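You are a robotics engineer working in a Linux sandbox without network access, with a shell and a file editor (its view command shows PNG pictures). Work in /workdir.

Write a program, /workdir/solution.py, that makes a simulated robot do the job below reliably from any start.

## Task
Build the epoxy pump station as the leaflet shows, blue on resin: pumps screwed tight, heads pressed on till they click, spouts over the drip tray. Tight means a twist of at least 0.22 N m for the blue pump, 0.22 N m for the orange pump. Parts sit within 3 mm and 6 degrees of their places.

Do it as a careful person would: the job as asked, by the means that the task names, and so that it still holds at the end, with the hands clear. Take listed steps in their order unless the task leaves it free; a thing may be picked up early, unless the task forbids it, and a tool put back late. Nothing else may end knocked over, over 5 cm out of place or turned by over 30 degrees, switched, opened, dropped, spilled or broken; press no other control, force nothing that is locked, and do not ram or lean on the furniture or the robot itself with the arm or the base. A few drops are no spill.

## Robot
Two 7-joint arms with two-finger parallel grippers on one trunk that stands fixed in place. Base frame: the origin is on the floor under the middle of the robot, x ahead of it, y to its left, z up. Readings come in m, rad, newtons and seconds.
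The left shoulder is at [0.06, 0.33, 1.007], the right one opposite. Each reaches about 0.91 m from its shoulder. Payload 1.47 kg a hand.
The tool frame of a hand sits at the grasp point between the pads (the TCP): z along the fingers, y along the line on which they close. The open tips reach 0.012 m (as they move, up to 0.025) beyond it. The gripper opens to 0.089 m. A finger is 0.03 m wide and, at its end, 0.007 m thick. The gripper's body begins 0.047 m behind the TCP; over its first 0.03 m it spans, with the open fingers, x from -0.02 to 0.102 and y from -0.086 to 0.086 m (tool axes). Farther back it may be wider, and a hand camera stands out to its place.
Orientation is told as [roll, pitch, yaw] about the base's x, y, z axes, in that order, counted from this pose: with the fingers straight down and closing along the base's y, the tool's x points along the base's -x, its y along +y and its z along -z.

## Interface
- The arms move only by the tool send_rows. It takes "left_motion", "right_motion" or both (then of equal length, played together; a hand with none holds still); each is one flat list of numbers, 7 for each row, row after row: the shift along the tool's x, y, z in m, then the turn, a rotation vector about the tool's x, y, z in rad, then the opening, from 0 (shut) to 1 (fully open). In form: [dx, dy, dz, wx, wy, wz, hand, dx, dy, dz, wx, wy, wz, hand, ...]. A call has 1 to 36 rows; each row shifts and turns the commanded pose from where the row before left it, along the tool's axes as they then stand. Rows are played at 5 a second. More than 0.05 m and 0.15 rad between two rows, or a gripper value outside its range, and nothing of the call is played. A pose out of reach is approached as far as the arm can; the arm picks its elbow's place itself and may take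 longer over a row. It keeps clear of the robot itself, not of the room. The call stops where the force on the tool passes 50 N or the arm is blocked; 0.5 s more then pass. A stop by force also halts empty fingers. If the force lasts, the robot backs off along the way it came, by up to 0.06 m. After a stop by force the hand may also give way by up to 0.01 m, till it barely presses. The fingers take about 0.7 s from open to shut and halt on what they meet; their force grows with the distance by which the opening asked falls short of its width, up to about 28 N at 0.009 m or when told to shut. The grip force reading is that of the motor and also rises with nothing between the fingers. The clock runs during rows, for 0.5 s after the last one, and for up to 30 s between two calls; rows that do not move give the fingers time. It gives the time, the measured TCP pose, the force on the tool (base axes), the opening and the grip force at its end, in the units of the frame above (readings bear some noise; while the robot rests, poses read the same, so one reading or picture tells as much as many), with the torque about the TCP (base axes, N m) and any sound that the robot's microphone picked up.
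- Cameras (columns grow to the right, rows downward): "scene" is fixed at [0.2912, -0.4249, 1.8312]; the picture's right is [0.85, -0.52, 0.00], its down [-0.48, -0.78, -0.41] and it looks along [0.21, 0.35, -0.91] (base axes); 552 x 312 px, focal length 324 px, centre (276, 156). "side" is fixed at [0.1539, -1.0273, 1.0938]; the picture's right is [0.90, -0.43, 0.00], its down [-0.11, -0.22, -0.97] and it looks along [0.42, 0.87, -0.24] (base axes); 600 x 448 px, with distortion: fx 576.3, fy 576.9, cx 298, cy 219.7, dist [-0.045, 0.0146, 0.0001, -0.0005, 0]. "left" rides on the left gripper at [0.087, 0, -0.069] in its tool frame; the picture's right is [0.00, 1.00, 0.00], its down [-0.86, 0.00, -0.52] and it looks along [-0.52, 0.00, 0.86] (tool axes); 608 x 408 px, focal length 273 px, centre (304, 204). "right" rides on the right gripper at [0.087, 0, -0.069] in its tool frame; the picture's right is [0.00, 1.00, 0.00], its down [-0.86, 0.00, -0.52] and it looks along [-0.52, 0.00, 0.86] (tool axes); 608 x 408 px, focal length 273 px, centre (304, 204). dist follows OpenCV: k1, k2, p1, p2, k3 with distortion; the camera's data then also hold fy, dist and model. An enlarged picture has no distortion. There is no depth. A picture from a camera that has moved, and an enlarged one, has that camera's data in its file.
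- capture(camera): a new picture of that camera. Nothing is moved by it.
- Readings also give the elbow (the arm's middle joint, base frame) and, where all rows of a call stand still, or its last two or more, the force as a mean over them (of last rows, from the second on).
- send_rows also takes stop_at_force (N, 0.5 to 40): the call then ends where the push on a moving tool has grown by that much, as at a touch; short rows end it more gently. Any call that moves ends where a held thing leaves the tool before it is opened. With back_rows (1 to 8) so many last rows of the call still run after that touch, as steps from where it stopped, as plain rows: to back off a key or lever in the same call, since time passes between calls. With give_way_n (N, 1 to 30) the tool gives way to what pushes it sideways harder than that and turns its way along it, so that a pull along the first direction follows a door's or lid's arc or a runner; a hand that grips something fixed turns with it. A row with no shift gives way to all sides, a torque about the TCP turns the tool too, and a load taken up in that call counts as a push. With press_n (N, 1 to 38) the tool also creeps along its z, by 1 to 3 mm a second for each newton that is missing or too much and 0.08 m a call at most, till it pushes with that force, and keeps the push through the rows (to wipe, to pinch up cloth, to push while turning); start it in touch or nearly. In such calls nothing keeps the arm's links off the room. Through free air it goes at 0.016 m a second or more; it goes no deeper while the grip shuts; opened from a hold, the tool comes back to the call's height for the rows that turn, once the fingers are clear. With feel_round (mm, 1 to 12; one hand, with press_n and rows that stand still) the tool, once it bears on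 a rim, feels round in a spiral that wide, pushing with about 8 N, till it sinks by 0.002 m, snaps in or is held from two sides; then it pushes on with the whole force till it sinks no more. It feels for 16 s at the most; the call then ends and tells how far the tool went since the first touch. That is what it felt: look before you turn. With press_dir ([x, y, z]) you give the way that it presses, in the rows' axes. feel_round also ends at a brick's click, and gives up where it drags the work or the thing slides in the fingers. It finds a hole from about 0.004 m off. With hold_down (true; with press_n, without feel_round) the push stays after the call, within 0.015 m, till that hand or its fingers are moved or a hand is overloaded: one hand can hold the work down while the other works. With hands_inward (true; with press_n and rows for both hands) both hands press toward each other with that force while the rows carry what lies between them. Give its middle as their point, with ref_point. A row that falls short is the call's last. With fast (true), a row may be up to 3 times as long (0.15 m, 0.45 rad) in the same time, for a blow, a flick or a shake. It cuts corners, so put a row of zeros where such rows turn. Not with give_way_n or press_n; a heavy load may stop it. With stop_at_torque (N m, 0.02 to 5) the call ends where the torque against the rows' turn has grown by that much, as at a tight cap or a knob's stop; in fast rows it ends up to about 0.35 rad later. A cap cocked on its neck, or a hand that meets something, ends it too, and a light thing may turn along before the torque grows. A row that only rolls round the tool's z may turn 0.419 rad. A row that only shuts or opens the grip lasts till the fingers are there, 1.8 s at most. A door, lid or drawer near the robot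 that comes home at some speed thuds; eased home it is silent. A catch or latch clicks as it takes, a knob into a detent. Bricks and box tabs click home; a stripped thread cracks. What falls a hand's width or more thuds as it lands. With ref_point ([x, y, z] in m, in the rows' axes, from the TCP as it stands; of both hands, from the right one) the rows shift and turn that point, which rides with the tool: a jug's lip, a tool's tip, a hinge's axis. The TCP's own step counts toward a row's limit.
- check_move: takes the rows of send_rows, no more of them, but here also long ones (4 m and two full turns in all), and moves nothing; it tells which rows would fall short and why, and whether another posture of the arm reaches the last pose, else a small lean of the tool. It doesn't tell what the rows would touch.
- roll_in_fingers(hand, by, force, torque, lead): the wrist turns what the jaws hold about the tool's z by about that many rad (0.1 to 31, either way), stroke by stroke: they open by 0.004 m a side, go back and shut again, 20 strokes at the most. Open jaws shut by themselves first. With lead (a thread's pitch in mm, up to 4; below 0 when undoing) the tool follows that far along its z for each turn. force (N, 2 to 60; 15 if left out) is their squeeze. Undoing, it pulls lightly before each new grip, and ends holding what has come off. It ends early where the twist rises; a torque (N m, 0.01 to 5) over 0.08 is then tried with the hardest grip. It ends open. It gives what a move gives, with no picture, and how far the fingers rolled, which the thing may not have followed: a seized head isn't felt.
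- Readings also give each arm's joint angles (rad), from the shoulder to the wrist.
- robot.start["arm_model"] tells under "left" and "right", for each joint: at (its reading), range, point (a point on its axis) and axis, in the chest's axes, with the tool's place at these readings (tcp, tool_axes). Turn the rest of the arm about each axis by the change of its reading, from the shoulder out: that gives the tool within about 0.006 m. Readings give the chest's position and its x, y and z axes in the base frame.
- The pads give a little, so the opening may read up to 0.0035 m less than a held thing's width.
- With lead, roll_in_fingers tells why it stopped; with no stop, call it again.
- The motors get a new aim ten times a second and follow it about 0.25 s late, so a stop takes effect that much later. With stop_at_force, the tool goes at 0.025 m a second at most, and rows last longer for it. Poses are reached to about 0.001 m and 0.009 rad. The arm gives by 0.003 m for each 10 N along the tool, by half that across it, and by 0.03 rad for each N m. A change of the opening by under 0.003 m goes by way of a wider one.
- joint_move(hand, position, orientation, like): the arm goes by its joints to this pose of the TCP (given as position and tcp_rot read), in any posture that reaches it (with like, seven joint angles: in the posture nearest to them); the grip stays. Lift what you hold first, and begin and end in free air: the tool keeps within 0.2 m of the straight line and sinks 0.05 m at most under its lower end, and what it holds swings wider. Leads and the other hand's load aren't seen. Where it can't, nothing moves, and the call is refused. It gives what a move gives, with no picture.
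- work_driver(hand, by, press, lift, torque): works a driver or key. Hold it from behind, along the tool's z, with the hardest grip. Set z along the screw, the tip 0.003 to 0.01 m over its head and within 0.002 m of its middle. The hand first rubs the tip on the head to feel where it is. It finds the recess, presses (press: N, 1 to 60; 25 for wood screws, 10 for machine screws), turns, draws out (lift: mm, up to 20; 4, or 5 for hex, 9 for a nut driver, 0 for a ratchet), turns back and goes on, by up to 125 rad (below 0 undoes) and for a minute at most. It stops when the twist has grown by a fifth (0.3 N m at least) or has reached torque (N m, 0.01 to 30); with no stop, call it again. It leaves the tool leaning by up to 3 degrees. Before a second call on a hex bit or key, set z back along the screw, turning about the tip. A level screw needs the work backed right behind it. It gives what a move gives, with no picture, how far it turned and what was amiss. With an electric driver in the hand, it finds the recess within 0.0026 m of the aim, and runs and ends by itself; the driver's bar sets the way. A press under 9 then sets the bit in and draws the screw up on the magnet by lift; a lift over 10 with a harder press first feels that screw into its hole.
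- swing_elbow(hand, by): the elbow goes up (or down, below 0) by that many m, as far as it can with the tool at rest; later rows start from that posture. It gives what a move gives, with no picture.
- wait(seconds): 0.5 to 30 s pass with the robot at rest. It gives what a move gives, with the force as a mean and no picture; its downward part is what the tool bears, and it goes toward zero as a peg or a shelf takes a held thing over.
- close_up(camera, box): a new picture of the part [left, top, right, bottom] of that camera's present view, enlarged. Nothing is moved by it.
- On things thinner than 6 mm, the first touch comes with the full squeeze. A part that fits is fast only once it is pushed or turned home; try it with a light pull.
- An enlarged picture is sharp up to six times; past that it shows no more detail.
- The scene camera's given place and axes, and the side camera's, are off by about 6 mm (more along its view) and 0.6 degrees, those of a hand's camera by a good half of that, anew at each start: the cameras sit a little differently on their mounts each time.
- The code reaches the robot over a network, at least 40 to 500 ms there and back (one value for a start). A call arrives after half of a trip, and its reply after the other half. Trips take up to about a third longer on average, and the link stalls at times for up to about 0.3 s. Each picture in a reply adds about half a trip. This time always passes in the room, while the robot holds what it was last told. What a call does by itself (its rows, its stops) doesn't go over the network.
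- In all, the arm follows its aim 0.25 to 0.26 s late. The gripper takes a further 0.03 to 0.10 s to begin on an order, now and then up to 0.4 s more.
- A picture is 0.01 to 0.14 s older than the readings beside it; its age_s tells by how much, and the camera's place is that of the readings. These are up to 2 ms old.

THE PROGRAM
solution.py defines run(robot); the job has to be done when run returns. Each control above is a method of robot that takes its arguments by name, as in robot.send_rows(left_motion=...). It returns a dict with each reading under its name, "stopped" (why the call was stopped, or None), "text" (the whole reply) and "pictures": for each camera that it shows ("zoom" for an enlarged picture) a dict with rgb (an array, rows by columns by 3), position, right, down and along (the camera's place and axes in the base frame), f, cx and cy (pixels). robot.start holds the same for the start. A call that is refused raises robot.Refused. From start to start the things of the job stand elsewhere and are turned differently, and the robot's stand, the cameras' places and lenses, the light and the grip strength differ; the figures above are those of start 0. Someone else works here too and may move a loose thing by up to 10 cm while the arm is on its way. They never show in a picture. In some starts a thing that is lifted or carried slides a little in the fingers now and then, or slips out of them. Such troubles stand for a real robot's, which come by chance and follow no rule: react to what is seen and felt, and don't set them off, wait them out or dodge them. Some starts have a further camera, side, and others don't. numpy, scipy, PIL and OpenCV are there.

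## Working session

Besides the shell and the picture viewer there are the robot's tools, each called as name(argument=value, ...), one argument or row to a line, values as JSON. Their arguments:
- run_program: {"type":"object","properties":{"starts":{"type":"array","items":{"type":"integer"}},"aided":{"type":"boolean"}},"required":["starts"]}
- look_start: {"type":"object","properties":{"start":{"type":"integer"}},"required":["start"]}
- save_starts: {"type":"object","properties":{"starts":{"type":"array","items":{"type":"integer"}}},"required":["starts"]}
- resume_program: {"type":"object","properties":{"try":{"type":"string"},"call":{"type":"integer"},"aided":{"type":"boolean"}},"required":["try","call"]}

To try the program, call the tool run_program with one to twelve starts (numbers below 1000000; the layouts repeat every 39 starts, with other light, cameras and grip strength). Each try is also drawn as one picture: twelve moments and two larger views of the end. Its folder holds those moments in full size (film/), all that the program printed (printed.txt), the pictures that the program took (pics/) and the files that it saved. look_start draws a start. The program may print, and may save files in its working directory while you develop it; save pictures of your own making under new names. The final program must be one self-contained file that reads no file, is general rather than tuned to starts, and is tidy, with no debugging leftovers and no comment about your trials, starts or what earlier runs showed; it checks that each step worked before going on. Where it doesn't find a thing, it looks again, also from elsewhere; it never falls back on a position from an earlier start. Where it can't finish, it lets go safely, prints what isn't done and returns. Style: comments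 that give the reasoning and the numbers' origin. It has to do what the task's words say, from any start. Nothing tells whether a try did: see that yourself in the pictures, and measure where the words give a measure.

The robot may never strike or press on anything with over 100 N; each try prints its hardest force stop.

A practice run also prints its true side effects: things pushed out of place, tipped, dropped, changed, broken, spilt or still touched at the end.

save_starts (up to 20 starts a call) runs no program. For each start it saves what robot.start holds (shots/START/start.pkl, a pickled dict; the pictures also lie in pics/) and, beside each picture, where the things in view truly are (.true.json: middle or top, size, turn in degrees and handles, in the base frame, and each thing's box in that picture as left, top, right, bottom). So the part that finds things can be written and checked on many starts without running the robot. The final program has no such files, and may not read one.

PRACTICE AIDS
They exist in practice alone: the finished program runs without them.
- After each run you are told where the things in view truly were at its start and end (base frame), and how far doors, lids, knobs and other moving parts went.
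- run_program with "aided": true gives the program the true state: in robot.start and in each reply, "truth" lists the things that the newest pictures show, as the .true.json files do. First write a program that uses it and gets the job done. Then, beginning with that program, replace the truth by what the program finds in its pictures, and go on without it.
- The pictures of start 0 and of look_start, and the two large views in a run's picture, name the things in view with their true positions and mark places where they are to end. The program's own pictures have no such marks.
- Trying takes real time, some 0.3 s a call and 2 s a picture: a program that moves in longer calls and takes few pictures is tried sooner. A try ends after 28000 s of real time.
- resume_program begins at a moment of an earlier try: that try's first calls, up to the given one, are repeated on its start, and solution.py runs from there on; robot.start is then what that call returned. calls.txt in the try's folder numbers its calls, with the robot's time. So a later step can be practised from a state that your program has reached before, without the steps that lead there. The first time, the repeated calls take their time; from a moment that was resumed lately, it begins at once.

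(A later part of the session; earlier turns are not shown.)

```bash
        above = shifted(back, UP * max(part.placed[:, 2].max() + 0.025 - tips, 0.005))
        arm.play(arm.line(arm.pose, back, 0.01) + arm.line(back, above, 0.015), still=1)

    def arrival(self, arm, goal):
        """The best pose in which to put the held part on the goal."""
        part = arm.held
        costs, = self.puttings(arm, part, self.carry.grip, goal, np.linalg.inv(arm.hold)[None], self.terrain(part))
        if not np.isfinite(costs.min()):
            raise Trouble(f"the {part} can't be brought there as it is held")
        return arrivals(part, goal)[0][np.argmin(costs)]

    def set_down(self, arm, pose):
        part = arm.held
        self.travel(arm, shifted(pose @ np.linalg.inv(arm.hold), UP * (HANDLING[part.kind].lift + 0.005)))
        self.check_hold(arm)
        arm.feel_down(shifted(pose @ np.linalg.inv(arm.hold), -UP * 0.003), 3, 0.012)
        self.let_go(arm, part)

    def fetch(self, part, goal):
        """Get the part into a hand that can bring it to the goal.  A fallen part is first stood up on the bench."""
        for _ in range(8):
            plan = self.plan(part, self.free_spots(part, part.fallen - 1, 8) if part.fallen and part.kind != "tube" else [goal])
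            if self.reach(plan):
                arm = plan.arm
                plan.start = plan.part.pose
                self.shut(arm, plan.part)
                arm.move(shifted(arm.pose, UP * HANDLING[plan.part.kind].lift), 0.01)
                self.check_hold(arm)
                if plan.goal is goal:
                    return arm
                self.set_down(arm, self.arrival(arm, plan.goal))
                plan.part.pose = plan.goal
        raise Trouble(f"the {part} did not get into a suitable grasp")
EOF
rm src/h_job.py; cat > src/i_job.py <<'EOF'


# ---------------------------------------------------------------------------
# The job, in the leaflet's order
# ---------------------------------------------------------------------------

TIGHT = 0.35  # N m: five times the reading's noise of 0.025 above the 0.22 asked for
PRESS = 20  # N: twice the force at which a head's catch takes
ANGLE = np.pi / 32  # a stroke on a pump's collar is planned in such steps


def about(pose, axis, angle):
    """The pose swung clockwise, seen from above, round an upright line."""
    return frame(axis, -UP * angle) @ shifted(pose, -axis)


class Job(Hands):
    def off_seat(self, part):
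        """How far the part is from its seat: sideways and upward in m, and turned in rad."""
        seat = self.seat(part)
        turn = tilt_of(part.pose)
        if HANDLING[part.kind].symmetry < 24:
            turn = min(np.linalg.norm(turn_of(np.linalg.inv(pose) @ part.pose)) for pose in likenesses(part, seat))
        return np.linalg.norm(part.pose[:2, 3] - seat[:2, 3]), part.pose[2, 3] - seat[2, 3], turn

    def seated(self, part, above=0.0):
        """Within the 3 mm and 6 degrees asked for, less what the measuring may be off."""
        aside, up, turn = self.off_seat(part)
        return aside < 0.0027 and -0.003 < up < above + 0.0025 and turn < 0.08

    def insert(self, arm):
        """Bring the held part over its seat, line the two up by sight, and lower it until it bears."""
        part, below = arm.held, self.beneath(arm.held)
        bears = THREAD if part.kind == "pump" else self.carry.grip.drop
        entry = HANDLING[part.kind].entry + THREAD * (part.kind == "pump")
        turn = np.linalg.inv(self.seat(part)) @ self.arrival(arm, self.seat(part))
        # A head meets its catch 8.5 mm up, and is pressed on from there; the top of the stem is higher.
        enough = 0.009 if part.kind == "head" else bears + 0.0022

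        def tool(height):
            return shifted(self.seat(part) @ turn @ np.linalg.inv(arm.hold), UP * height)

        self.travel(arm, tool(entry + 0.03))
        for _ in range(3):
            for height in (entry + 0.012, entry + 0.004):
                top = below.placed[below.placed[:, 2] > below.placed[:, 2].max() - 0.045]
                view = arm.look(np.vstack([top, part.placed]))
                self.check_hold(arm, view)
                self.confirm(below, [view], FLAT if below is self.stand else MOUNTED)
                arm.settle(tool(height))
            for feel in (False, True, True):
                if feel:  # the play is under 1 mm in places, which is less than the arm's scatter
                    arm.push_down([], 10, still=2, feel_round=4)
                if arm.pose[2, 3] > tool(bears)[2, 3]:
                    arm.feel_down(tool(bears - 0.003), 8, 0.012)
                if arm.pose[2, 3] < tool(enough)[2, 3]:
                    return
            arm.move(tool(entry + 0.02), 0.01)
        raise Trouble(f"the {part} does not go in")

    def put(self, part):
        """Carry the part to its seat and see where it ends up.  A head is pressed on; True if it clicks."""
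        arm = self.fetch(part, self.seat(part))
        snaps = arm.snaps
        self.insert(arm)
        if part.kind == "head" and arm.snaps == snaps:
            # The arm and the pads give way by some 8 mm under that force.
            arm.feel_down(shifted(arm.pose, -UP * (self.off_seat(part)[1] + 0.012)), PRESS, 0.03)
        self.let_go(arm, part)
        part.pose = shifted(self.seat(part), UP * THREAD * (part.kind == "pump"))
        if arm.snaps > snaps and part.kind == "head":
            return True
        self.confirm(part, [arm.look(part.placed)], JUST_PUT)
        return False

    def stroke_plan(self, pump):
        """The grasp from which the longest and easiest clockwise stroke is open, and that stroke's angle."""
        grip = HANDLING["pump"].grips[0]
        poses, costs = grasps(grip, tuple(pump.pieces))
        starts = np.array([frame(self.seat(pump)[:3, 3], -UP * ANGLE * k) for k in range(64)])
        choices = []
        for arm in self.arms:
            ratings = rate(arm, starts[None] @ poses[:, None], (grip.opening, grip.width), self.terrain(pump), 0.02)
            ahead = np.array([np.roll(ratings, -k, 1) for k in range(33)])  # half a turn at most
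            free = np.cumprod(np.isfinite(ahead), 0)
            steps = free.sum(0) - 1
            # Each new grip costs as much as 40 steps in a fair posture.
            totals = costs[:, None] + (np.where(free, ahead, 0).sum(0) + 40) / np.maximum(steps, 1e-6) + (arm is not self.busy) / 2
            k, first = np.unravel_index(np.argmin(totals), totals.shape)
            start = frame(pump.pose[:3, 3], -UP * ANGLE * first)
            choices.append((Plan(totals[k, first], pump, arm, grip, poses[k], start), ANGLE * steps[k, first]))
        plan, stroke = min(choices, key=lambda choice: choice[0].cost)
        if stroke < 0.3:
            raise Trouble(f"no hand has room to turn the {pump}")
        return plan, stroke

    def screw(self, pump):
        """Turn the pump down its thread, stroke by stroke and pressing lightly, until it is tight."""
        plan, stroke = self.stroke_plan(pump)
        arm, heading = plan.arm, tool_angles(plan.start @ plan.grasp)[0]

        def turned():
            return (heading - tool_angles(arm.pose)[0] + 0.5) % (2 * np.pi) - 0.5

        if not self.reach(plan):
            raise Missing(pump, "has moved")
        for _ in range(int(32 / stroke) + 4):  # the thread is 20 rad long, and it takes up to a turn to catch
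            axis = pump.pose[:3, 3]
            self.shut(arm, pump)
            arm.held = None  # it can't fall from here
            # The stop comes 0.25 s late, so the last 2 mm are turned slowly.
            step = 0.06 if self.off_seat(pump)[1] < 0.0025 else 0.13
            poses = [about(arm.pose, axis, angle) for angle in np.arange(stroke, 0, -step)[::-1]]
            if arm.push_down(poses, 4, stop_at_torque=0.15) and self.tighten(arm, axis, stroke - turned()):
                self.let_go(arm, pump)
                return
            pump.pose = shifted(pump.pose, -UP * min(0.003 * turned() / (2 * np.pi), max(self.off_seat(pump)[1], 0)))
            arm.set_fingers(plan.grip.opening)
            arm.play([about(arm.pose, axis, -angle) for angle in np.arange(turned(), 0, -0.13)[::-1]], still=1)
            pose, shown = fit(pump, [arm.look(pump.placed)], self.others(pump), loose(0.001, 0.001, 0.001, 0, 0, 0))
            if shown > CONVINCING["pump"]:
                pump.pose = pose
            arm.settle(shifted(plan.start, pump.pose[:3, 3] - plan.start[:3, 3]) @ plan.grasp)
        self.let_go(arm, pump)
        raise Trouble(f"the {pump} does not get tight")

    def tighten(self, arm, axis, room):
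        """Small steps, each with a reading at rest.  True once the twist has been reached.

        The pump keeps the highest twist that it was given.  The reading dips whenever the pads slide over a
        facet of the collar, until they catch the next edge; a facet takes 0.4 rad.
        """
        highest = 0
        for step in range(min(int(room / 0.04), 25)):
            arm.play([about(arm.pose, axis, 0.04)], still=2)
            twist = arm.reading("wrist_torque") + np.cross(arm.pose[:3, 3] - axis, arm.reading("wrist_force"))
            highest = max(highest, twist[2])
            if highest > TIGHT:
                return True
            if step > 3 and highest < 0.1:
                break
        return False

    def mount(self, part):
        for _ in range(4):
            if part.pose is None or part in self.lost:
                raise Trouble(f"the {part} was not found")
            if part.kind == "pump" and self.seated(part, THREAD):
                self.screw(part)
                part.pose = self.seat(part)
                self.confirm(part, [self.busy.look(part.placed)], JUST_PUT)
                if self.seated(part):
                    return
                raise Trouble(f"the {part} has jammed above its seat")
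            if part.kind != "head" and self.seated(part):
                return
            if self.put(part):
                self.confirm(part, [self.busy.look(part.placed)], JUST_PUT)
                return
        raise Trouble(f"the {part} does not stay in its place")

    def put_back(self):
        """Whatever is still in a hand goes back to where it came from."""
        if self.busy and self.busy.held:
            self.set_down(self.busy, self.carry.start)

    def attempt(self, part):
        """Mount the part.  After any trouble, look again and start the step anew.  True if it is done."""
        unsure = not self.calibrated
        for _ in range(8):
            try:
                self.put_back()
                for lost in [] if unsure else self.lost[::-1]:
                    self.search(lost)
                if unsure:
                    self.take_stock()
                    unsure = False
                self.mount(part)
                self.mounted.append(part)
                return True
            except Missing as trouble:
                print(f"Looking again: {trouble}.")
                missing = self.stand if trouble.part in self.mounted else trouble.part
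                self.lost += [missing] * (missing not in self.lost)
            except Trouble as trouble:
                print(f"Taking stock again: {trouble}.")
                unsure = True
            if self.carry:
                self.shunned.append((self.carry.arm.side, self.carry.start @ self.carry.grasp))
        return False

    def steps(self):
        return [self.tray, *self.bottles.values(), *self.tubes.values(), *self.pumps.values(), *self.heads.values()]

    def inspect(self):
        """Look at the finished station from several sides.  Returns the parts that aren't in their places."""
        views = self.close_views(self.arm_for(self.stand.middle), self.with_riders().placed, 1.14)
        wrong = []
        for part in (self.stand, *(part for part in self.mounted if part.kind != "tube")):  # the tubes are hidden
            pose, shown = fit(part, views, self.others(part), FLAT if part is self.stand else JUST_PUT)
            self.place(part, pose)
            if part is not self.stand and (shown < 0.7 * CONVINCING[part.kind] or not self.seated(part)):
                wrong.append(part)
        return wrong

    def build(self):
        done = all(self.attempt(part) for part in self.steps())
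        undone = [part for part in self.steps() if part not in self.mounted]
        try:
            self.put_back()
            if done:
                undone = self.inspect()
            self.park(self.busy)
        except Trouble as trouble:
            print(f"While clearing the hands: {trouble}.")
        print(f"Not done: {', '.join(map(str, undone))}." if undone else "The pump station is built.")


def run(robot):
    Job(robot).build()
EOF
python - <<'EOF'
p='/workdir/src/x_debug.py'; s=open(p).read()
s=s.replace("_wrap(Cell, 'confirm'","_wrap(Bench, 'confirm'").replace("_wrap(Cell, 'check_hold'","_wrap(Hands, 'check_hold'").replace("_wrap(Cell, 'plan'","_wrap(Hands, 'plan'").replace("_wrap(Cell,","_wrap(Bench,")
a=s.index("def _planned("); b=s.index("_wrap(Hands, 'plan'")
s=s[:a]+'''def _planned(self, r, t0, part, goals):
    if isinstance(r, Exception): return _log('PLAN', part, r)
    tool = r.start @ r.grasp
    _log('PLAN', r.part, 'fallen', r.part.fallen, 'cost %.1f' % r.cost, r.arm.side, 'w', r.grip.width, 'tool', tool[:3, 3] * 1000, 'angles', np.degrees(wrap(tool_angles(tool))), 'slack %.3f' % r.arm.slack(tool), 'goal', r.goal[:3, 3] * 1000, '%.0f' % np.degrees(tilt_of(r.goal)), 'cpu %.1f' % (time.process_time() - t0))
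'''+s[b:]
a=s.index("_wrap(Job, 'regrip'"); b=s.index("_wrap(Job, 'mount'")
s=s[:a]+'''_wrap(Job, 'stroke_plan', None, lambda s, r, st, *a: _log('  stroke', r if isinstance(r, Exception) else (r[0].arm.side, round(r[0].cost, 1), np.degrees(tool_angles(r[0].start @ r[0].grasp)), r[1])))
_wrap(Job, 'tighten', lambda *a: _S['calls'], lambda s, r, st, arm, axis, room: _log('  tighten', r, 'steps', _S['calls'] - st, 'room %.2f' % room, arm.reading('wrist_torque') * 100, arm.reading('wrist_force')))
_wrap(Job, 'seated', None, lambda s, r, st, part, *a: s.off_seat(part)[0] < 0.02 and _log('  seated', part, r, np.array(s.off_seat(part)) * 1000))
_wrap(Bench, 'examine', None, lambda s, r, st, part, sought, others, poses: _log('  examine', part, r, len(poses), [(p[:3, 3] * 1000, round(np.degrees(tilt_of(p)))) for p in poses[:4]], 'shown %.2f' % _S['fit'][2], _err(part)))
'''+s[b:]
s=s.replace("np.linalg.norm(e[:3, 3]) > 0.0007 or np.linalg.norm(turn_of(e)) > 0.008 or _S['calls'] - state > 2","np.linalg.norm(e[:3, 3]) > 0.0015 or np.linalg.norm(turn_of(e)) > 0.015")
s=s.replace("np.linalg.norm(e[:3, 3]) > 0.004 or arm.reading('elbow')[2] < 1.1","np.linalg.norm(e[:3, 3]) > 0.006 or arm.reading('elbow')[2] < 1.05")
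s=s.replace("""                if 'centre' in t and t['name'] != 'dip tube': _S['truth'][t['name']] = t
""","""                if 'centre' in t and t['name'] != 'dip tube':
                    old = _S['truth'].get(t['name']); job = _S['job']
                    if old and job and np.linalg.norm(np.array(old['centre']) - t['centre']) > 0.004 and not t['name'].endswith(('plug', 'nut', 'lead')) and not (job.carry and _name(job.carry.part) == t['name'] and _S.get('grasped') is job.carry):
                        _log('!!! MOVED', t['name'], old['centre'], '->', t['centre'], 'tilt', t.get('tilt'), 'last seen at', old['t'])
                    t['t'] = _S['t']; _S['truth'][t['name']] = t
""")
a=s.index("def _true(part):"); b=s.index("    if part.pose is None: return None")
s=s[:a]+'''def _name(part):
    return {'stand': 'pump stand', 'tray': 'steel drip tray', 'tube': 'dip tube', 'pump': f'{part.colour} pump', 'head': f'{part.colour} pump head',
            'bottle': ('resin' if part.colour == 'blue' else 'hardener') + ' dispenser bottle'}.get(part.kind)
def _true(part):
    name = _name(part)
'''+s[b:]
s=s.replace("def run(robot):","_wrap(Hands, 'shut', lambda s, *a: _S.update(grasped=s.carry))\n_wrap(Job, 'build', lambda s: _S.update(job=s))\ndef run(robot):")
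s=s.replace("c = part.corners; mid = apply(part.pose, [(c.min(0) + c.max(0)) / 2])[0]","c = part.corners; mid = apply(part.pose, [(c.min(0) + c.max(0)) / 2])[0]")
open(p,'w').write(s)
p='/workdir/src/y_fast.py'; s=open(p).read()
s=s.replace("    import glob\n","    import glob\n    if self.calibrated: return _full_stock(self)\n").replace("def _fast_stock","_full_stock = Bench.take_stock\ndef _fast_stock").replace("Cell.take_stock","Bench.take_stock")
s=s.replace("        self.calibrate(arm, views)\n","""        views += self.close_views(arm, self.stand.placed)
        for reach in (0.014, 0.006, 0.003): self.stand.pose, shown = fit(self.stand, views, [], FLAT, reach, arm=arm)
    self.calibrated = True
""")
open(p,'w').write(s)
p='/workdir/plan_test.py'; s=open(p).read()
s=s.replace("job.seat(part)[1]","job.seat(part)").replace("job.plan(part,goal)","job.plan(part,[goal])").replace("pl.tool)","pl.start@pl.grasp)").replace("except Impossible","except Trouble")
s=s.replace("part.pose=goal; job.mounted","""part.pose=goal
        if part.kind=='pump':
            job.busy=pl.arm; q,st=job.stroke_plan(part); s+=f'/{q.arm.side[0]}{tool_angles(q.grasp)[1]:.2f},{st:.1f}'
        job.mounted""")
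open(p,'w').write(s)
EOF
export OMP_NUM_THREADS=1; sh dev.sh; (timeout 500 python plan_test.py 0 1 2 3 4 5 6 7 8 9 > tmp/c1.log 2>&1 &); timeout 500 python plan_test.py 10 11 12 13 14 15 16 17 18 > tmp/c2.log 2>&1; sleep 15; cat tmp/c1.log tmp/c2.log | cut -d' ' -f1,5-
```

```text
0 -0.01] 179 tr:R0.16(3) bo:L-0.00(0) bo:L0.15(0) tu:R-0.00(0) tu:R-0.00(0) pu:R0.00(1)/r0.00,3.1 pu:R-0.00(1)/r0.00,3.1 he:R0.00(1) he:R0.00(0) t 7
1 -0.18] -81 tr:R0.00(3) bo:R0.30(1) bo:R0.80(5) tu:R0.30(1) tu:R0.30(1) pu:R0.15(2)/r0.15,3.1 pu:R0.15(1)/r0.15,3.1 he:R0.15(2) he:R-0.00(5) t 5
2 -0.07] -96 tr:R0.01(3) bo:L-0.01(0) bo:L0.15(0) tu:R0.15(0) tu:R0.00(0) pu:R0.00(1)/r0.00,3.1 pu:R-0.20(2)/r0.00,3.1 he:L0.15(0) he:R0.00(0) t 6
3 -0.09] 4 tr:R-0.00(3) bo:R-0.00(0) bo:L0.00(0) tu:R0.00(0) tu:R0.00(0) pu:R-0.00(1)/r0.00,3.1 pu:R0.15(1)/r0.00,3.1 he:R-0.20(2) he:R-0.00(1) t 6
4 -0.  ] 56 tr:R0.15(6) bo:L0.00(0) bo:L0.01(0) tu:R0.16(0) tu:R0.30(1) pu:L0.00(1)/l0.00,3.1 pu:L0.00(1)/l0.00,3.1 he:R0.00(1) he:L0.15(0) t 9
5 -0.05] 90 tr:R0.45(7) bo:R0.00(0) bo:L0.16(1) tu:R0.15(0) tu:R0.30(1) pu:R-0.20(2)/r0.00,3.1 pu:L0.15(1)/l0.15,2.9 he:R0.15(1) he:L0.30(1) t 8
6 -87 tr:L0.00(4) bo:L0.00(0) bo:L-0.01(0) tu:L0.00(0) tu:L0.00(0) pu:R-0.20(2)/r0.15,3.0 pu:R-0.00(1)/r0.00,3.1 he:L0.15(2) he:R0.15(2) t 7
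7 -0.1 ] -16 tr:R0.00(3) bo:L-0.00(0) bo:L0.15(0) tu:R0.00(0) tu:R0.00(0) pu:R0.00(2)/r0.00,3.1 pu:R-0.00(1)/r0.00,3.1 he:R0.00(2) he:R0.00(1) t 7
8 -0.14] 112 tr:R-0.00(3) bo:R0.01(0) bo:L0.15(0) tu:R0.00(0) tu:R0.00(0) pu:R-0.20(2)/r0.00,3.1 pu:R0.00(2)/r0.00,3.1 he:R0.15(1) he:R0.00(0) t 5
9 -0.1 ] -95 tr:R0.60(8) bo:L0.00(0) bo:L0.30(1) tu:R-0.00(0) tu:R0.00(0) pu:R-0.00(1)/r0.00,3.1 pu:R-0.20(2)/r0.00,3.1 he:R-0.00(1) he:R-0.20(1) t 7
10 -0.1] 5 tr:R0.15(4) bo:R0.01(0) bo:R0.15(0) tu:R-0.00(0) tu:R0.15(0) pu:R0.00(1)/r0.00,3.1 pu:R0.01(1)/r0.00,3.1 he:R-0.00(1) he:R0.15(2) t 6
11 -0.09] 84 tr:R0.15(9) bo:L0.16(0) bo:L0.01(0) tu:R0.00(0) tu:R0.00(0) pu:R0.15(2)/r0.00,3.1 pu:R0.30(2)/r0.00,3.1 he:R-0.00(0) he:R0.30(2) t 8
12 -0. ] 70 tr:L0.00(6) bo:R-0.00(0) bo:L0.16(0) tu:R0.15(0) tu:R0.45(1) pu:R0.15(1)/r0.00,3.1 pu:R0.30(2)/l0.15,3.1 he:R0.45(5) he:L0.15(1) t 5
13 -0.1 ] -71 tr:R-0.20(4) bo:L0.15(0) bo:R0.30(1) tu:R0.15(0) tu:R0.15(0) pu:R-0.00(1)/r0.00,3.1 pu:R0.15(1)/r0.00,3.1 he:R-0.20(3) he:R-0.00(2) t 6
14 7 tr:L0.15(4) bo:L0.00(0) bo:L-0.00(0) tu:R0.00(0) tu:R0.00(0) pu:L0.00(1)/l0.00,3.1 pu:R-0.00(1)/r0.00,3.1 he:R-0.00(2) he:R0.00(0) t 7
15 -163 tr:L0.00(5) bo:L0.15(0) bo:L0.00(0) tu:R0.30(1) tu:R0.15(0) pu:R0.15(1)/r0.15,3.1 pu:L0.00(1)/l0.00,3.1 he:R0.30(2) he:R-0.00(1) t 6
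16 -98 tr:L-0.00(3) bo:L0.16(0) bo:R0.15(0) tu:R0.45(1) tu:R0.30(1) pu:R-0.40(3)/l0.15,3.1 pu:R0.14(2)/r0.15,3.1 he:L0.15(2) he:L0.30(1) t 5
17 -0.1 ] 83 tr:[orange bottle]L0.00(7)>R-0.00(4) bo:L0.45(1) bo:R0.15(0) tu:R0.15(0) tu:R0.15(0) pu:R0.15(2)/r0.00,3.1 pu:R0.15(2)/r0.15,3.1 he:R0.00(1) he:R0.15(1) t 10
18 -0.14] 7 tr:L-0.00(4) bo:R-0.00(0) bo:R0.15(0) tu:R0.00(0) tu:R0.00(0) pu:R-0.00(1)/r0.00,3.1 pu:R-0.00(1)/r0.00,3.1 he:R-0.00(0) he:R0.30(1) t 6
```

```bash
cd /workdir && ls && wc -l src/*.py && cat src/a_base.py src/b_shapes.py src/c_arm.py
```

```text
build.sh
cache.py
data
dev.py
dev.sh
exp.py
lib.py
lib0.py
mont.py
off.py
pics
plan_test.py
pp.sh
pq.sh
runs
shots
solution.py
src
start0
tmp
truth.py
   79 src/a_base.py
  162 src/b_shapes.py
  150 src/c_arm.py
  171 src/d_vision.py
  169 src/e_search.py
  208 src/f_plan.py
  303 src/g_cell.py
  191 src/h_hands.py
  220 src/i_job.py
  124 src/x_debug.py
   24 src/y_fast.py
 1801 total
import functools
import itertools
from dataclasses import dataclass, replace

import cv2
import numpy as np
from scipy import ndimage
from scipy.spatial import ConvexHull, cKDTree
from scipy.spatial.transform import Rotation

# ---------------------------------------------------------------------------
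# Poses.  Lengths are in m and angles in rad; a pose is a 4 x 4 matrix.
# ---------------------------------------------------------------------------

BENCH = 0.740  # height of the bench top
UP = np.array([0.0, 0.0, 1.0])
FINGERS_DOWN = np.diag([-1.0, 1.0, -1.0])  # the tool's axes at roll = pitch = yaw = 0


class Trouble(Exception):
    """A step went otherwise than planned."""


class Missing(Trouble):
    """A part is not where it was taken to be."""

    def __init__(self, part, what):
        super().__init__(f"the {part} {what}")
        self.part = part


def wrap(angle):
    return (angle + np.pi) % (2 * np.pi) - np.pi


def unit(vectors):
    return vectors / np.maximum(np.linalg.norm(vectors, axis=-1, keepdims=True), 1e-12)


def frame(position=(0, 0, 0), turn=(0, 0, 0)):
    """The pose at a position, turned by a rotation vector."""
    pose = np.eye(4)
    pose[:3, :3] = cv2.Rodrigues(np.array(turn, float))[0]
    pose[:3, 3] = position
    return pose


def shifted(pose, by):
    moved = pose.copy()
    moved[..., :3, 3] += by
    return moved


def apply(pose, points):
    return np.asarray(points) @ np.swapaxes(pose[..., :3, :3], -1, -2) + pose[..., None, :3, 3]


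def turn_of(pose):
    return Rotation.from_matrix(pose[:3, :3]).as_rotvec()


def yaw_of(pose):
    return np.arctan2(pose[1, 0], pose[0, 0])


def tilt_of(pose):
    return np.arccos(np.clip(pose[2, 2], -1, 1))


def tool_pose(position, heading, lean=0.0, roll=0.0):
    """Heading is the way the camera's side of the hand faces; a lean above 0 points the fingers that way."""
    pose = frame(position)
    pose[:3, :3] = Rotation.from_euler("xyz", [roll, lean, heading - np.pi]).as_matrix() @ FINGERS_DOWN
    return pose


def tool_angles(pose):
    roll, lean, yaw = Rotation.from_matrix(pose[:3, :3] @ FINGERS_DOWN).as_euler("xyz")
    return np.array([yaw + np.pi, lean, roll])


# ---------------------------------------------------------------------------
# Shapes.  Every thing is a list of convex, one-coloured pieces, with the origin under the
# middle of its foot.  The sizes were measured in enlarged pictures.
# ---------------------------------------------------------------------------

class Piece:
    def __init__(self, corners, colour):
        self.corners, self.colour = np.array(corners, float), colour
        self.planes = np.unique(ConvexHull(self.corners).equations.round(7), axis=0)

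    def entry(self, origins, directions):
        """How far each ray runs until it enters the piece; infinite where it misses."""
        rate = directions @ self.planes[:, :3].T
        distance = -(origins @ self.planes[:, :3].T + self.planes[:, 3]) / np.where(rate == 0, 1e-12, rate)
        enter = np.where(rate < 0, distance, 0).max(-1)
        return np.where(enter < np.where(rate < 0, np.inf, distance).min(-1), enter, np.inf)


def box(xs, ys, zs, colour, pose=np.eye(4)):
    return Piece(apply(pose, list(itertools.product(xs, ys, zs))), colour)


def lathe(profile, colour, pose=np.eye(4), core=(0, 0)):
    """A (radius, height) profile turned about z; with a core, about the corners of that rectangle."""
    angles = (np.arange(24) + 0.5) * np.pi / 12
    ring = np.c_[np.cos(angles), np.sin(angles)]
    corners = [np.c_[radius * ring + np.sign(ring) * core, np.full(24, height)] for radius, height in profile]
    return Piece(apply(pose, np.vstack(corners)), colour)


def rod(radius, bottom, top, colour, pose=np.eye(4), core=(0, 0)):
    return lathe([(radius, bottom), (radius, top)], colour, pose, core)


def quarter_turns(pose=np.eye(4)):
    return [pose @ frame(turn=UP * k * np.pi / 2) for k in range(4)]


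def cast(origins, directions, solids):
    """The distance to and the first piece met by each ray; solids are (pose, pieces) pairs."""
    nearest = np.full(len(directions), np.inf)
    met = np.full(len(directions), None, object)
    for pose, pieces in solids:
        local = (origins - pose[:3, 3]) @ pose[:3, :3], directions @ pose[:3, :3]
        for piece in pieces:
            distance = piece.entry(*local)
            met[distance < nearest] = piece
            nearest = np.minimum(nearest, distance)
    return nearest, met


PLATE_TOP = 0.009
POCKETS = {"blue": (-0.05, 0.035), "orange": (0.05, 0.035)}  # on the stand, whose -y side takes the drip tray
TRAY_SEAT = (0.0, -0.04)
BOTTLE_TOP = 0.1225
SPOUT = frame((0, 0, 0.0176), (np.pi / 2, 0, 0))  # along the head's -y


def stand_shape():
    pieces = [box((-0.105, 0.105), (-0.08, 0.08), (0, PLATE_TOP), "dark")]
    wall = [(0.0268, PLATE_TOP), (0.0314, PLATE_TOP), (0.0314, 0.042), (0.0304, 0.043), (0.0274, 0.043), (0.0268, 0.039)]
    for colour, middle in POCKETS.items():
        for side in quarter_turns(frame((*middle, 0))):
            pieces.append(Piece(apply(side, [(x, s * x, z) for x, z in wall for s in (-1, 1)]), colour))
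    return pieces


def tray_shape():
    """Bare steel mirrors anything, but the rim always shows as a thin bright line."""
    return [rod(0.005, 0, 0.0155, None, core=(0.075, 0.02)), rod(0.004, 0.0155, 0.016, "line", core=(0.0749, 0.02))]


def bottle_shape(colour):
    body = lathe([(0.0027, 0), (0.0047, 0.002), (0.0047, 0.1014), (0.0017, 0.1054)], "white", core=(0.0213, 0.0213))
    bands = [box((0.02, 0.0262), (-0.0211, 0.0211), (0.0771, 0.0918), colour, side) for side in quarter_turns()]
    return [body, rod(0.0135, 0.105, BOTTLE_TOP, "rim"), rod(0.0095, BOTTLE_TOP, BOTTLE_TOP + 1e-4, "dark"), *bands]


def tube_shape():
    return [rod(0.004, 0, 0.1, "white"), lathe([(0.004, 0.099), (0.0088, 0.104), (0.0088, 0.11)], "white"),
            rod(0.013, 0.1102, 0.1133, "dark"), rod(0.006, 0.1133, 0.1264, "white")]


def pump_shape(colour):
    return [rod(0.0185, 0, 0.0205, colour), rod(0.0107, 0.0205, 0.05, colour), rod(0.0036, 0.05, 0.061, "white")]


def head_shape(colour):
    return [rod(0.0133, 0, 0.0233, colour), rod(0.0031, 0.01, 0.0616, colour, SPOUT),
            rod(0.003, 0.0082, 0.0176, colour, frame((0, -0.062, 0)))]


def big_tray_shape():
    """The two grey trays on which the parts are laid out."""
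    rims = [box((-0.095, 0.095), (s * 0.141, s * 0.145), (0, 0.013), "dark") for s in (-1, 1)]
    rims += [box((s * 0.091, s * 0.095), (-0.145, 0.145), (0, 0.013), "dark") for s in (-1, 1)]
    return [box((-0.095, 0.095), (-0.145, 0.145), (0, 0.004), "dark"), *rims]


LEAFLET_SLANT = 0.577  # how far it leans back for each m of height


def leaflet_shape():
    """A wedge, with the origin in the middle of its front edge."""
    side = [(0, 0), (0.265 * LEAFLET_SLANT, 0.265), (0.2, 0)]
    return [Piece([(x, y, z) for x, z in side for y in (-0.22, 0.22)], None)]


FULL_GAP = 0.089


def tip_reach(gap):
    """How far the tips reach beyond the TCP: the fingers swing on links 0.055 m long."""
    return np.sqrt(0.055**2 - (0.0355 - (FULL_GAP - gap) / 2) ** 2) - 0.030


@functools.lru_cache
def hand_shape(gap):
    """The gripper, its camera and the wrist, in the tool's frame."""
    pad, tip = gap / 2, tip_reach(gap)
    knuckle = np.interp(gap, (0, 0.03, 0.06, FULL_GAP), (0.054, 0.066, 0.078, 0.087))
    finger = [(pad, tip), (pad + 0.007, tip), (pad + 0.014, tip - 0.011), (pad + 0.014, tip - 0.042), (pad, tip - 0.042)]
    link = [(pad, tip - 0.042), (pad + 0.018, tip - 0.040), (knuckle, tip - 0.072), (knuckle, tip - 0.09),
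            (0.03, -0.11), (0.005, -0.075), (pad, tip - 0.062)]
    pieces = [Piece([(x, s * y, z) for y, z in outline for x in (-0.015, 0.015)], "dark")
              for outline in (finger, link) for s in (-1, 1)]
    body = [(x * sx, 0.05 * sy, z) for x, z in ((0.022, -0.062), (0.037, -0.11), (0.037, -0.15))
            for sx in (-1, 1) for sy in (-1, 1)]
    return pieces + [Piece(body, "dark"), rod(0.045, -0.29, -0.15, None),
                     box((-0.058, 0), (-0.018, 0.018), (-0.12, -0.08), None),
                     box((0.078, 0.11), (-0.018, 0.018), (-0.10, -0.066), None),
                     box((0.03, 0.10), (-0.018, 0.018), (-0.13, -0.095), None)]


@dataclass(eq=False)
class Part:
    kind: str
    colour: str
    pieces: list
    pose: np.ndarray = None  # where it was last known to be

    def __str__(self):
        return f"{self.colour} {self.kind}".strip()

    @property
    def corners(self):
        return np.vstack([piece.corners for piece in self.pieces])

    @property
    def placed(self):
        return apply(self.pose, self.corners)

    @property
    def middle(self):
        return (self.placed.min(0) + self.placed.max(0)) / 2

    @property
    def fallen(self):
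        """By how many quarter turns it is off upright."""
        return round(tilt_of(self.pose) / (np.pi / 2))


# ---------------------------------------------------------------------------
# The arms
# ---------------------------------------------------------------------------

# Link lengths from robot.start["arm_model"]: shoulder to elbow, elbow to wrist, and the wrist's
# place behind the TCP and off the tool's axis.
UPPER_ARM, FOREARM, WRIST_BACK, WRIST_OFFSET = 0.2977, 0.3512, 0.247, 0.076
CAMERA_SLANT = 0.5425  # the camera looks straight down when the tool leans by this much
CAMERA = frame((0.087, 0, -0.069), (0, -CAMERA_SLANT, 0)) @ frame(turn=UP * np.pi / 2)  # in the tool's frame


class Arm:
    def __init__(self, robot, side):
        self.robot, self.side = robot, side
        self.sign = 1 if side == "left" else -1
        self.shoulder = np.array([0.06, 0.33 * self.sign, 1.007])
        self.reply = robot.start
        self.opening = min(self.gap, FULL_GAP)
        self.mount = np.zeros(6)  # how far the camera truly sits from its given place
        self.lens = robot.start["pictures"][side]
        self.white = None  # the bench's colour in this camera
        self.held, self.hold, self.held_gap = None, None, 0  # the part in the fingers, and its pose in the tool's frame
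        self.snaps = 0  # how many the microphone has picked up

    def reading(self, name):
        return np.array(self.reply[f"{self.side}_{name}"])

    @property
    def pose(self):
        roll, lean, yaw = self.reading("tcp_rot")
        return tool_pose(self.reading("position"), yaw + np.pi, lean, roll)

    @property
    def gap(self):
        return float(self.reading("finger_gap"))

    def bearing(self, point):
        return np.arctan2(point[1] - self.shoulder[1], point[0] - self.shoulder[0])

    def slack(self, poses):
        """How far (m) tool poses lie inside what the arm reaches with its elbow up; below 0 is outside."""
        axis = poses[..., :3, 2]
        flange = poses[..., :3, 3] - WRIST_BACK * axis - self.shoulder
        forearm = flange
        for _ in range(3):  # the wrist lies off the tool's axis on the side from which the forearm comes
            outward = unit(forearm - np.sum(forearm * axis, -1, keepdims=True) * axis)
            wrist = flange - WRIST_OFFSET * outward
            span = np.linalg.norm(wrist, axis=-1, keepdims=True)
            along = unit(wrist)
            cosine = np.clip((UPPER_ARM**2 + span**2 - FOREARM**2) / (2 * UPPER_ARM * span), -1, 1)
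            elbow = UPPER_ARM * (cosine * along + np.sqrt(1 - cosine**2) * unit(UP - along[..., 2:] * along))
            forearm = unit(wrist - elbow)
        roll = np.arccos(np.clip(np.sum(outward * poses[..., :3, 0], -1), -1, 1))
        bend = np.arccos(np.clip(np.sum(forearm * axis, -1), -1, 1))
        return np.min([
            UPPER_ARM + FOREARM - 0.008 - span[..., 0],  # never quite stretched
            np.hypot(wrist[..., 0], wrist[..., 1]) - 0.10,  # nor the wrist right over the shoulder
            0.2 * (2.8 - roll),  # the last joint ends at 3.05
            0.2 * (bend - 0.3),  # a straight wrist is singular
            0.2 * (2.3 - bend),  # a folded one brings the hand to the forearm
            0.2 * (np.sum(outward * unit(flange * [1, 1, 0]), -1) + 0.1),  # nor the wrist flipped over
        ], axis=0)

    def line(self, start, goal, step, turn=0.11):
        """Poses from start (left out) to goal; the heading never passes the last joint's end stop."""
        ends = []
        for pose in (start, goal):
            angles = tool_angles(pose)
            bearing = self.bearing(pose[:3, 3] - WRIST_BACK * pose[:3, 2])
            angles[0] = bearing + wrap(angles[0] - bearing)
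            ends.append(np.r_[pose[:3, 3], angles])
        change = ends[1] - ends[0]
        count = int(max(np.linalg.norm(change[:3]) / step, np.abs(change[3:]).sum() / turn)) + 1
        return [tool_pose(at[:3], *at[3:]) for at in np.linspace(*ends, count + 1)[1:]]

    def play(self, poses, still=0, **options):
        """Go through the poses, a row each, then stand for some rows.  Returns why it stopped, or None."""
        rows, last = [], self.pose
        for pose in poses:
            step = np.linalg.inv(last) @ pose
            rows.append([*step[:3, 3], *turn_of(step)])
            last = pose
        rows += [[0.0] * 6] * still
        for first in range(0, len(rows), 36):
            numbers = [float(n) for row in rows[first:first + 36] for n in (*row, self.opening / FULL_GAP)]
            self.reply = self.robot.send_rows(**{f"{self.side}_motion": numbers}, **options)
            self.snaps += "heard: snap" in self.reply["text"]
            if self.held and self.gap < self.held_gap - 0.006:
                part, self.held = self.held, None
                raise Missing(part, "left the fingers")
            if self.held:
                self.held.pose = self.pose @ self.hold
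            if self.reply["stopped"]:
                break
        return self.reply["stopped"]

    def move(self, goal, step=0.02):
        """A straight move through free air."""
        stopped = self.play(self.line(self.pose, goal, step), still=1)
        if stopped:
            raise Trouble(f"the {self.side} arm was stopped: {stopped}")

    def settle(self, goal):
        """Every move ends some 0.5 mm off by chance; only a larger error is worth another."""
        for _ in range(3):
            error = np.linalg.inv(self.pose) @ goal
            if np.linalg.norm(error[:3, 3]) < 0.0012 and np.linalg.norm(turn_of(error)) < 0.012:
                break
            self.move(goal, 0.01)

    def feel_down(self, goal, force=4.0, gently=0.008):
        """Go down to the goal until something bears that force, the last stretch at 10 mm/s.  True at a touch."""
        depth = max(self.pose[2, 3] - goal[2, 3], 0.001)
        heights = np.r_[np.arange(0, min(gently, depth), 0.002), np.arange(gently, depth, 0.005)][::-1]
        return bool(self.play([shifted(goal, UP * height) for height in heights], stop_at_force=force))

    def push_down(self, poses, force, still=0, **options):
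        """Play the poses while the tool creeps down as needed to press with that force."""
        return self.play(poses, still, press_n=force, press_dir=(-self.pose[2, :3]).tolist(), **options)

    def set_fingers(self, gap):
        self.opening = gap
        self.play([], still=1)

    def camera_pose(self, camera, heading, lean):
        """The tool pose that puts the camera at a point."""
        pose = tool_pose(camera, heading, lean)
        return shifted(pose, -pose[:3, :3] @ CAMERA[:3, 3])

    def pixels(self, poses, points):
        """Where points lie in the picture with the tool at these poses."""
        local = apply(np.linalg.inv(poses @ CAMERA), points)
        return (self.lens["cx"], self.lens["cy"]) + self.lens["f"] * local[..., :2] / np.maximum(local[..., 2:], 0.01)

    def look(self, points=None):
        """A picture; with points, enlarged to just hold them."""
        if points is not None:
            size, pixels = np.array(self.lens["rgb"].shape[1::-1]), self.pixels(self.pose, points)
            half = size / 2 * np.clip(((np.ptp(pixels, axis=0) + 50) / size).max(), 1 / 4, 1)
            middle = np.clip((pixels.min(0) + pixels.max(0)) / 2, half, size - half)
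            if half[0] < 0.45 * size[0]:
                area = [int(n) for n in np.r_[middle - half, middle + half]]
                return View(self.robot.close_up(camera=self.side, box=area)["pictures"]["zoom"], self)
        return View(self.robot.capture(camera=self.side)["pictures"][self.side], self)

    def rest_pose(self):
        """High at the arm's own side, out of the other's way."""
        return tool_pose([0.33, 0.56 * self.sign, 1.12], 0.7 * self.sign)
```

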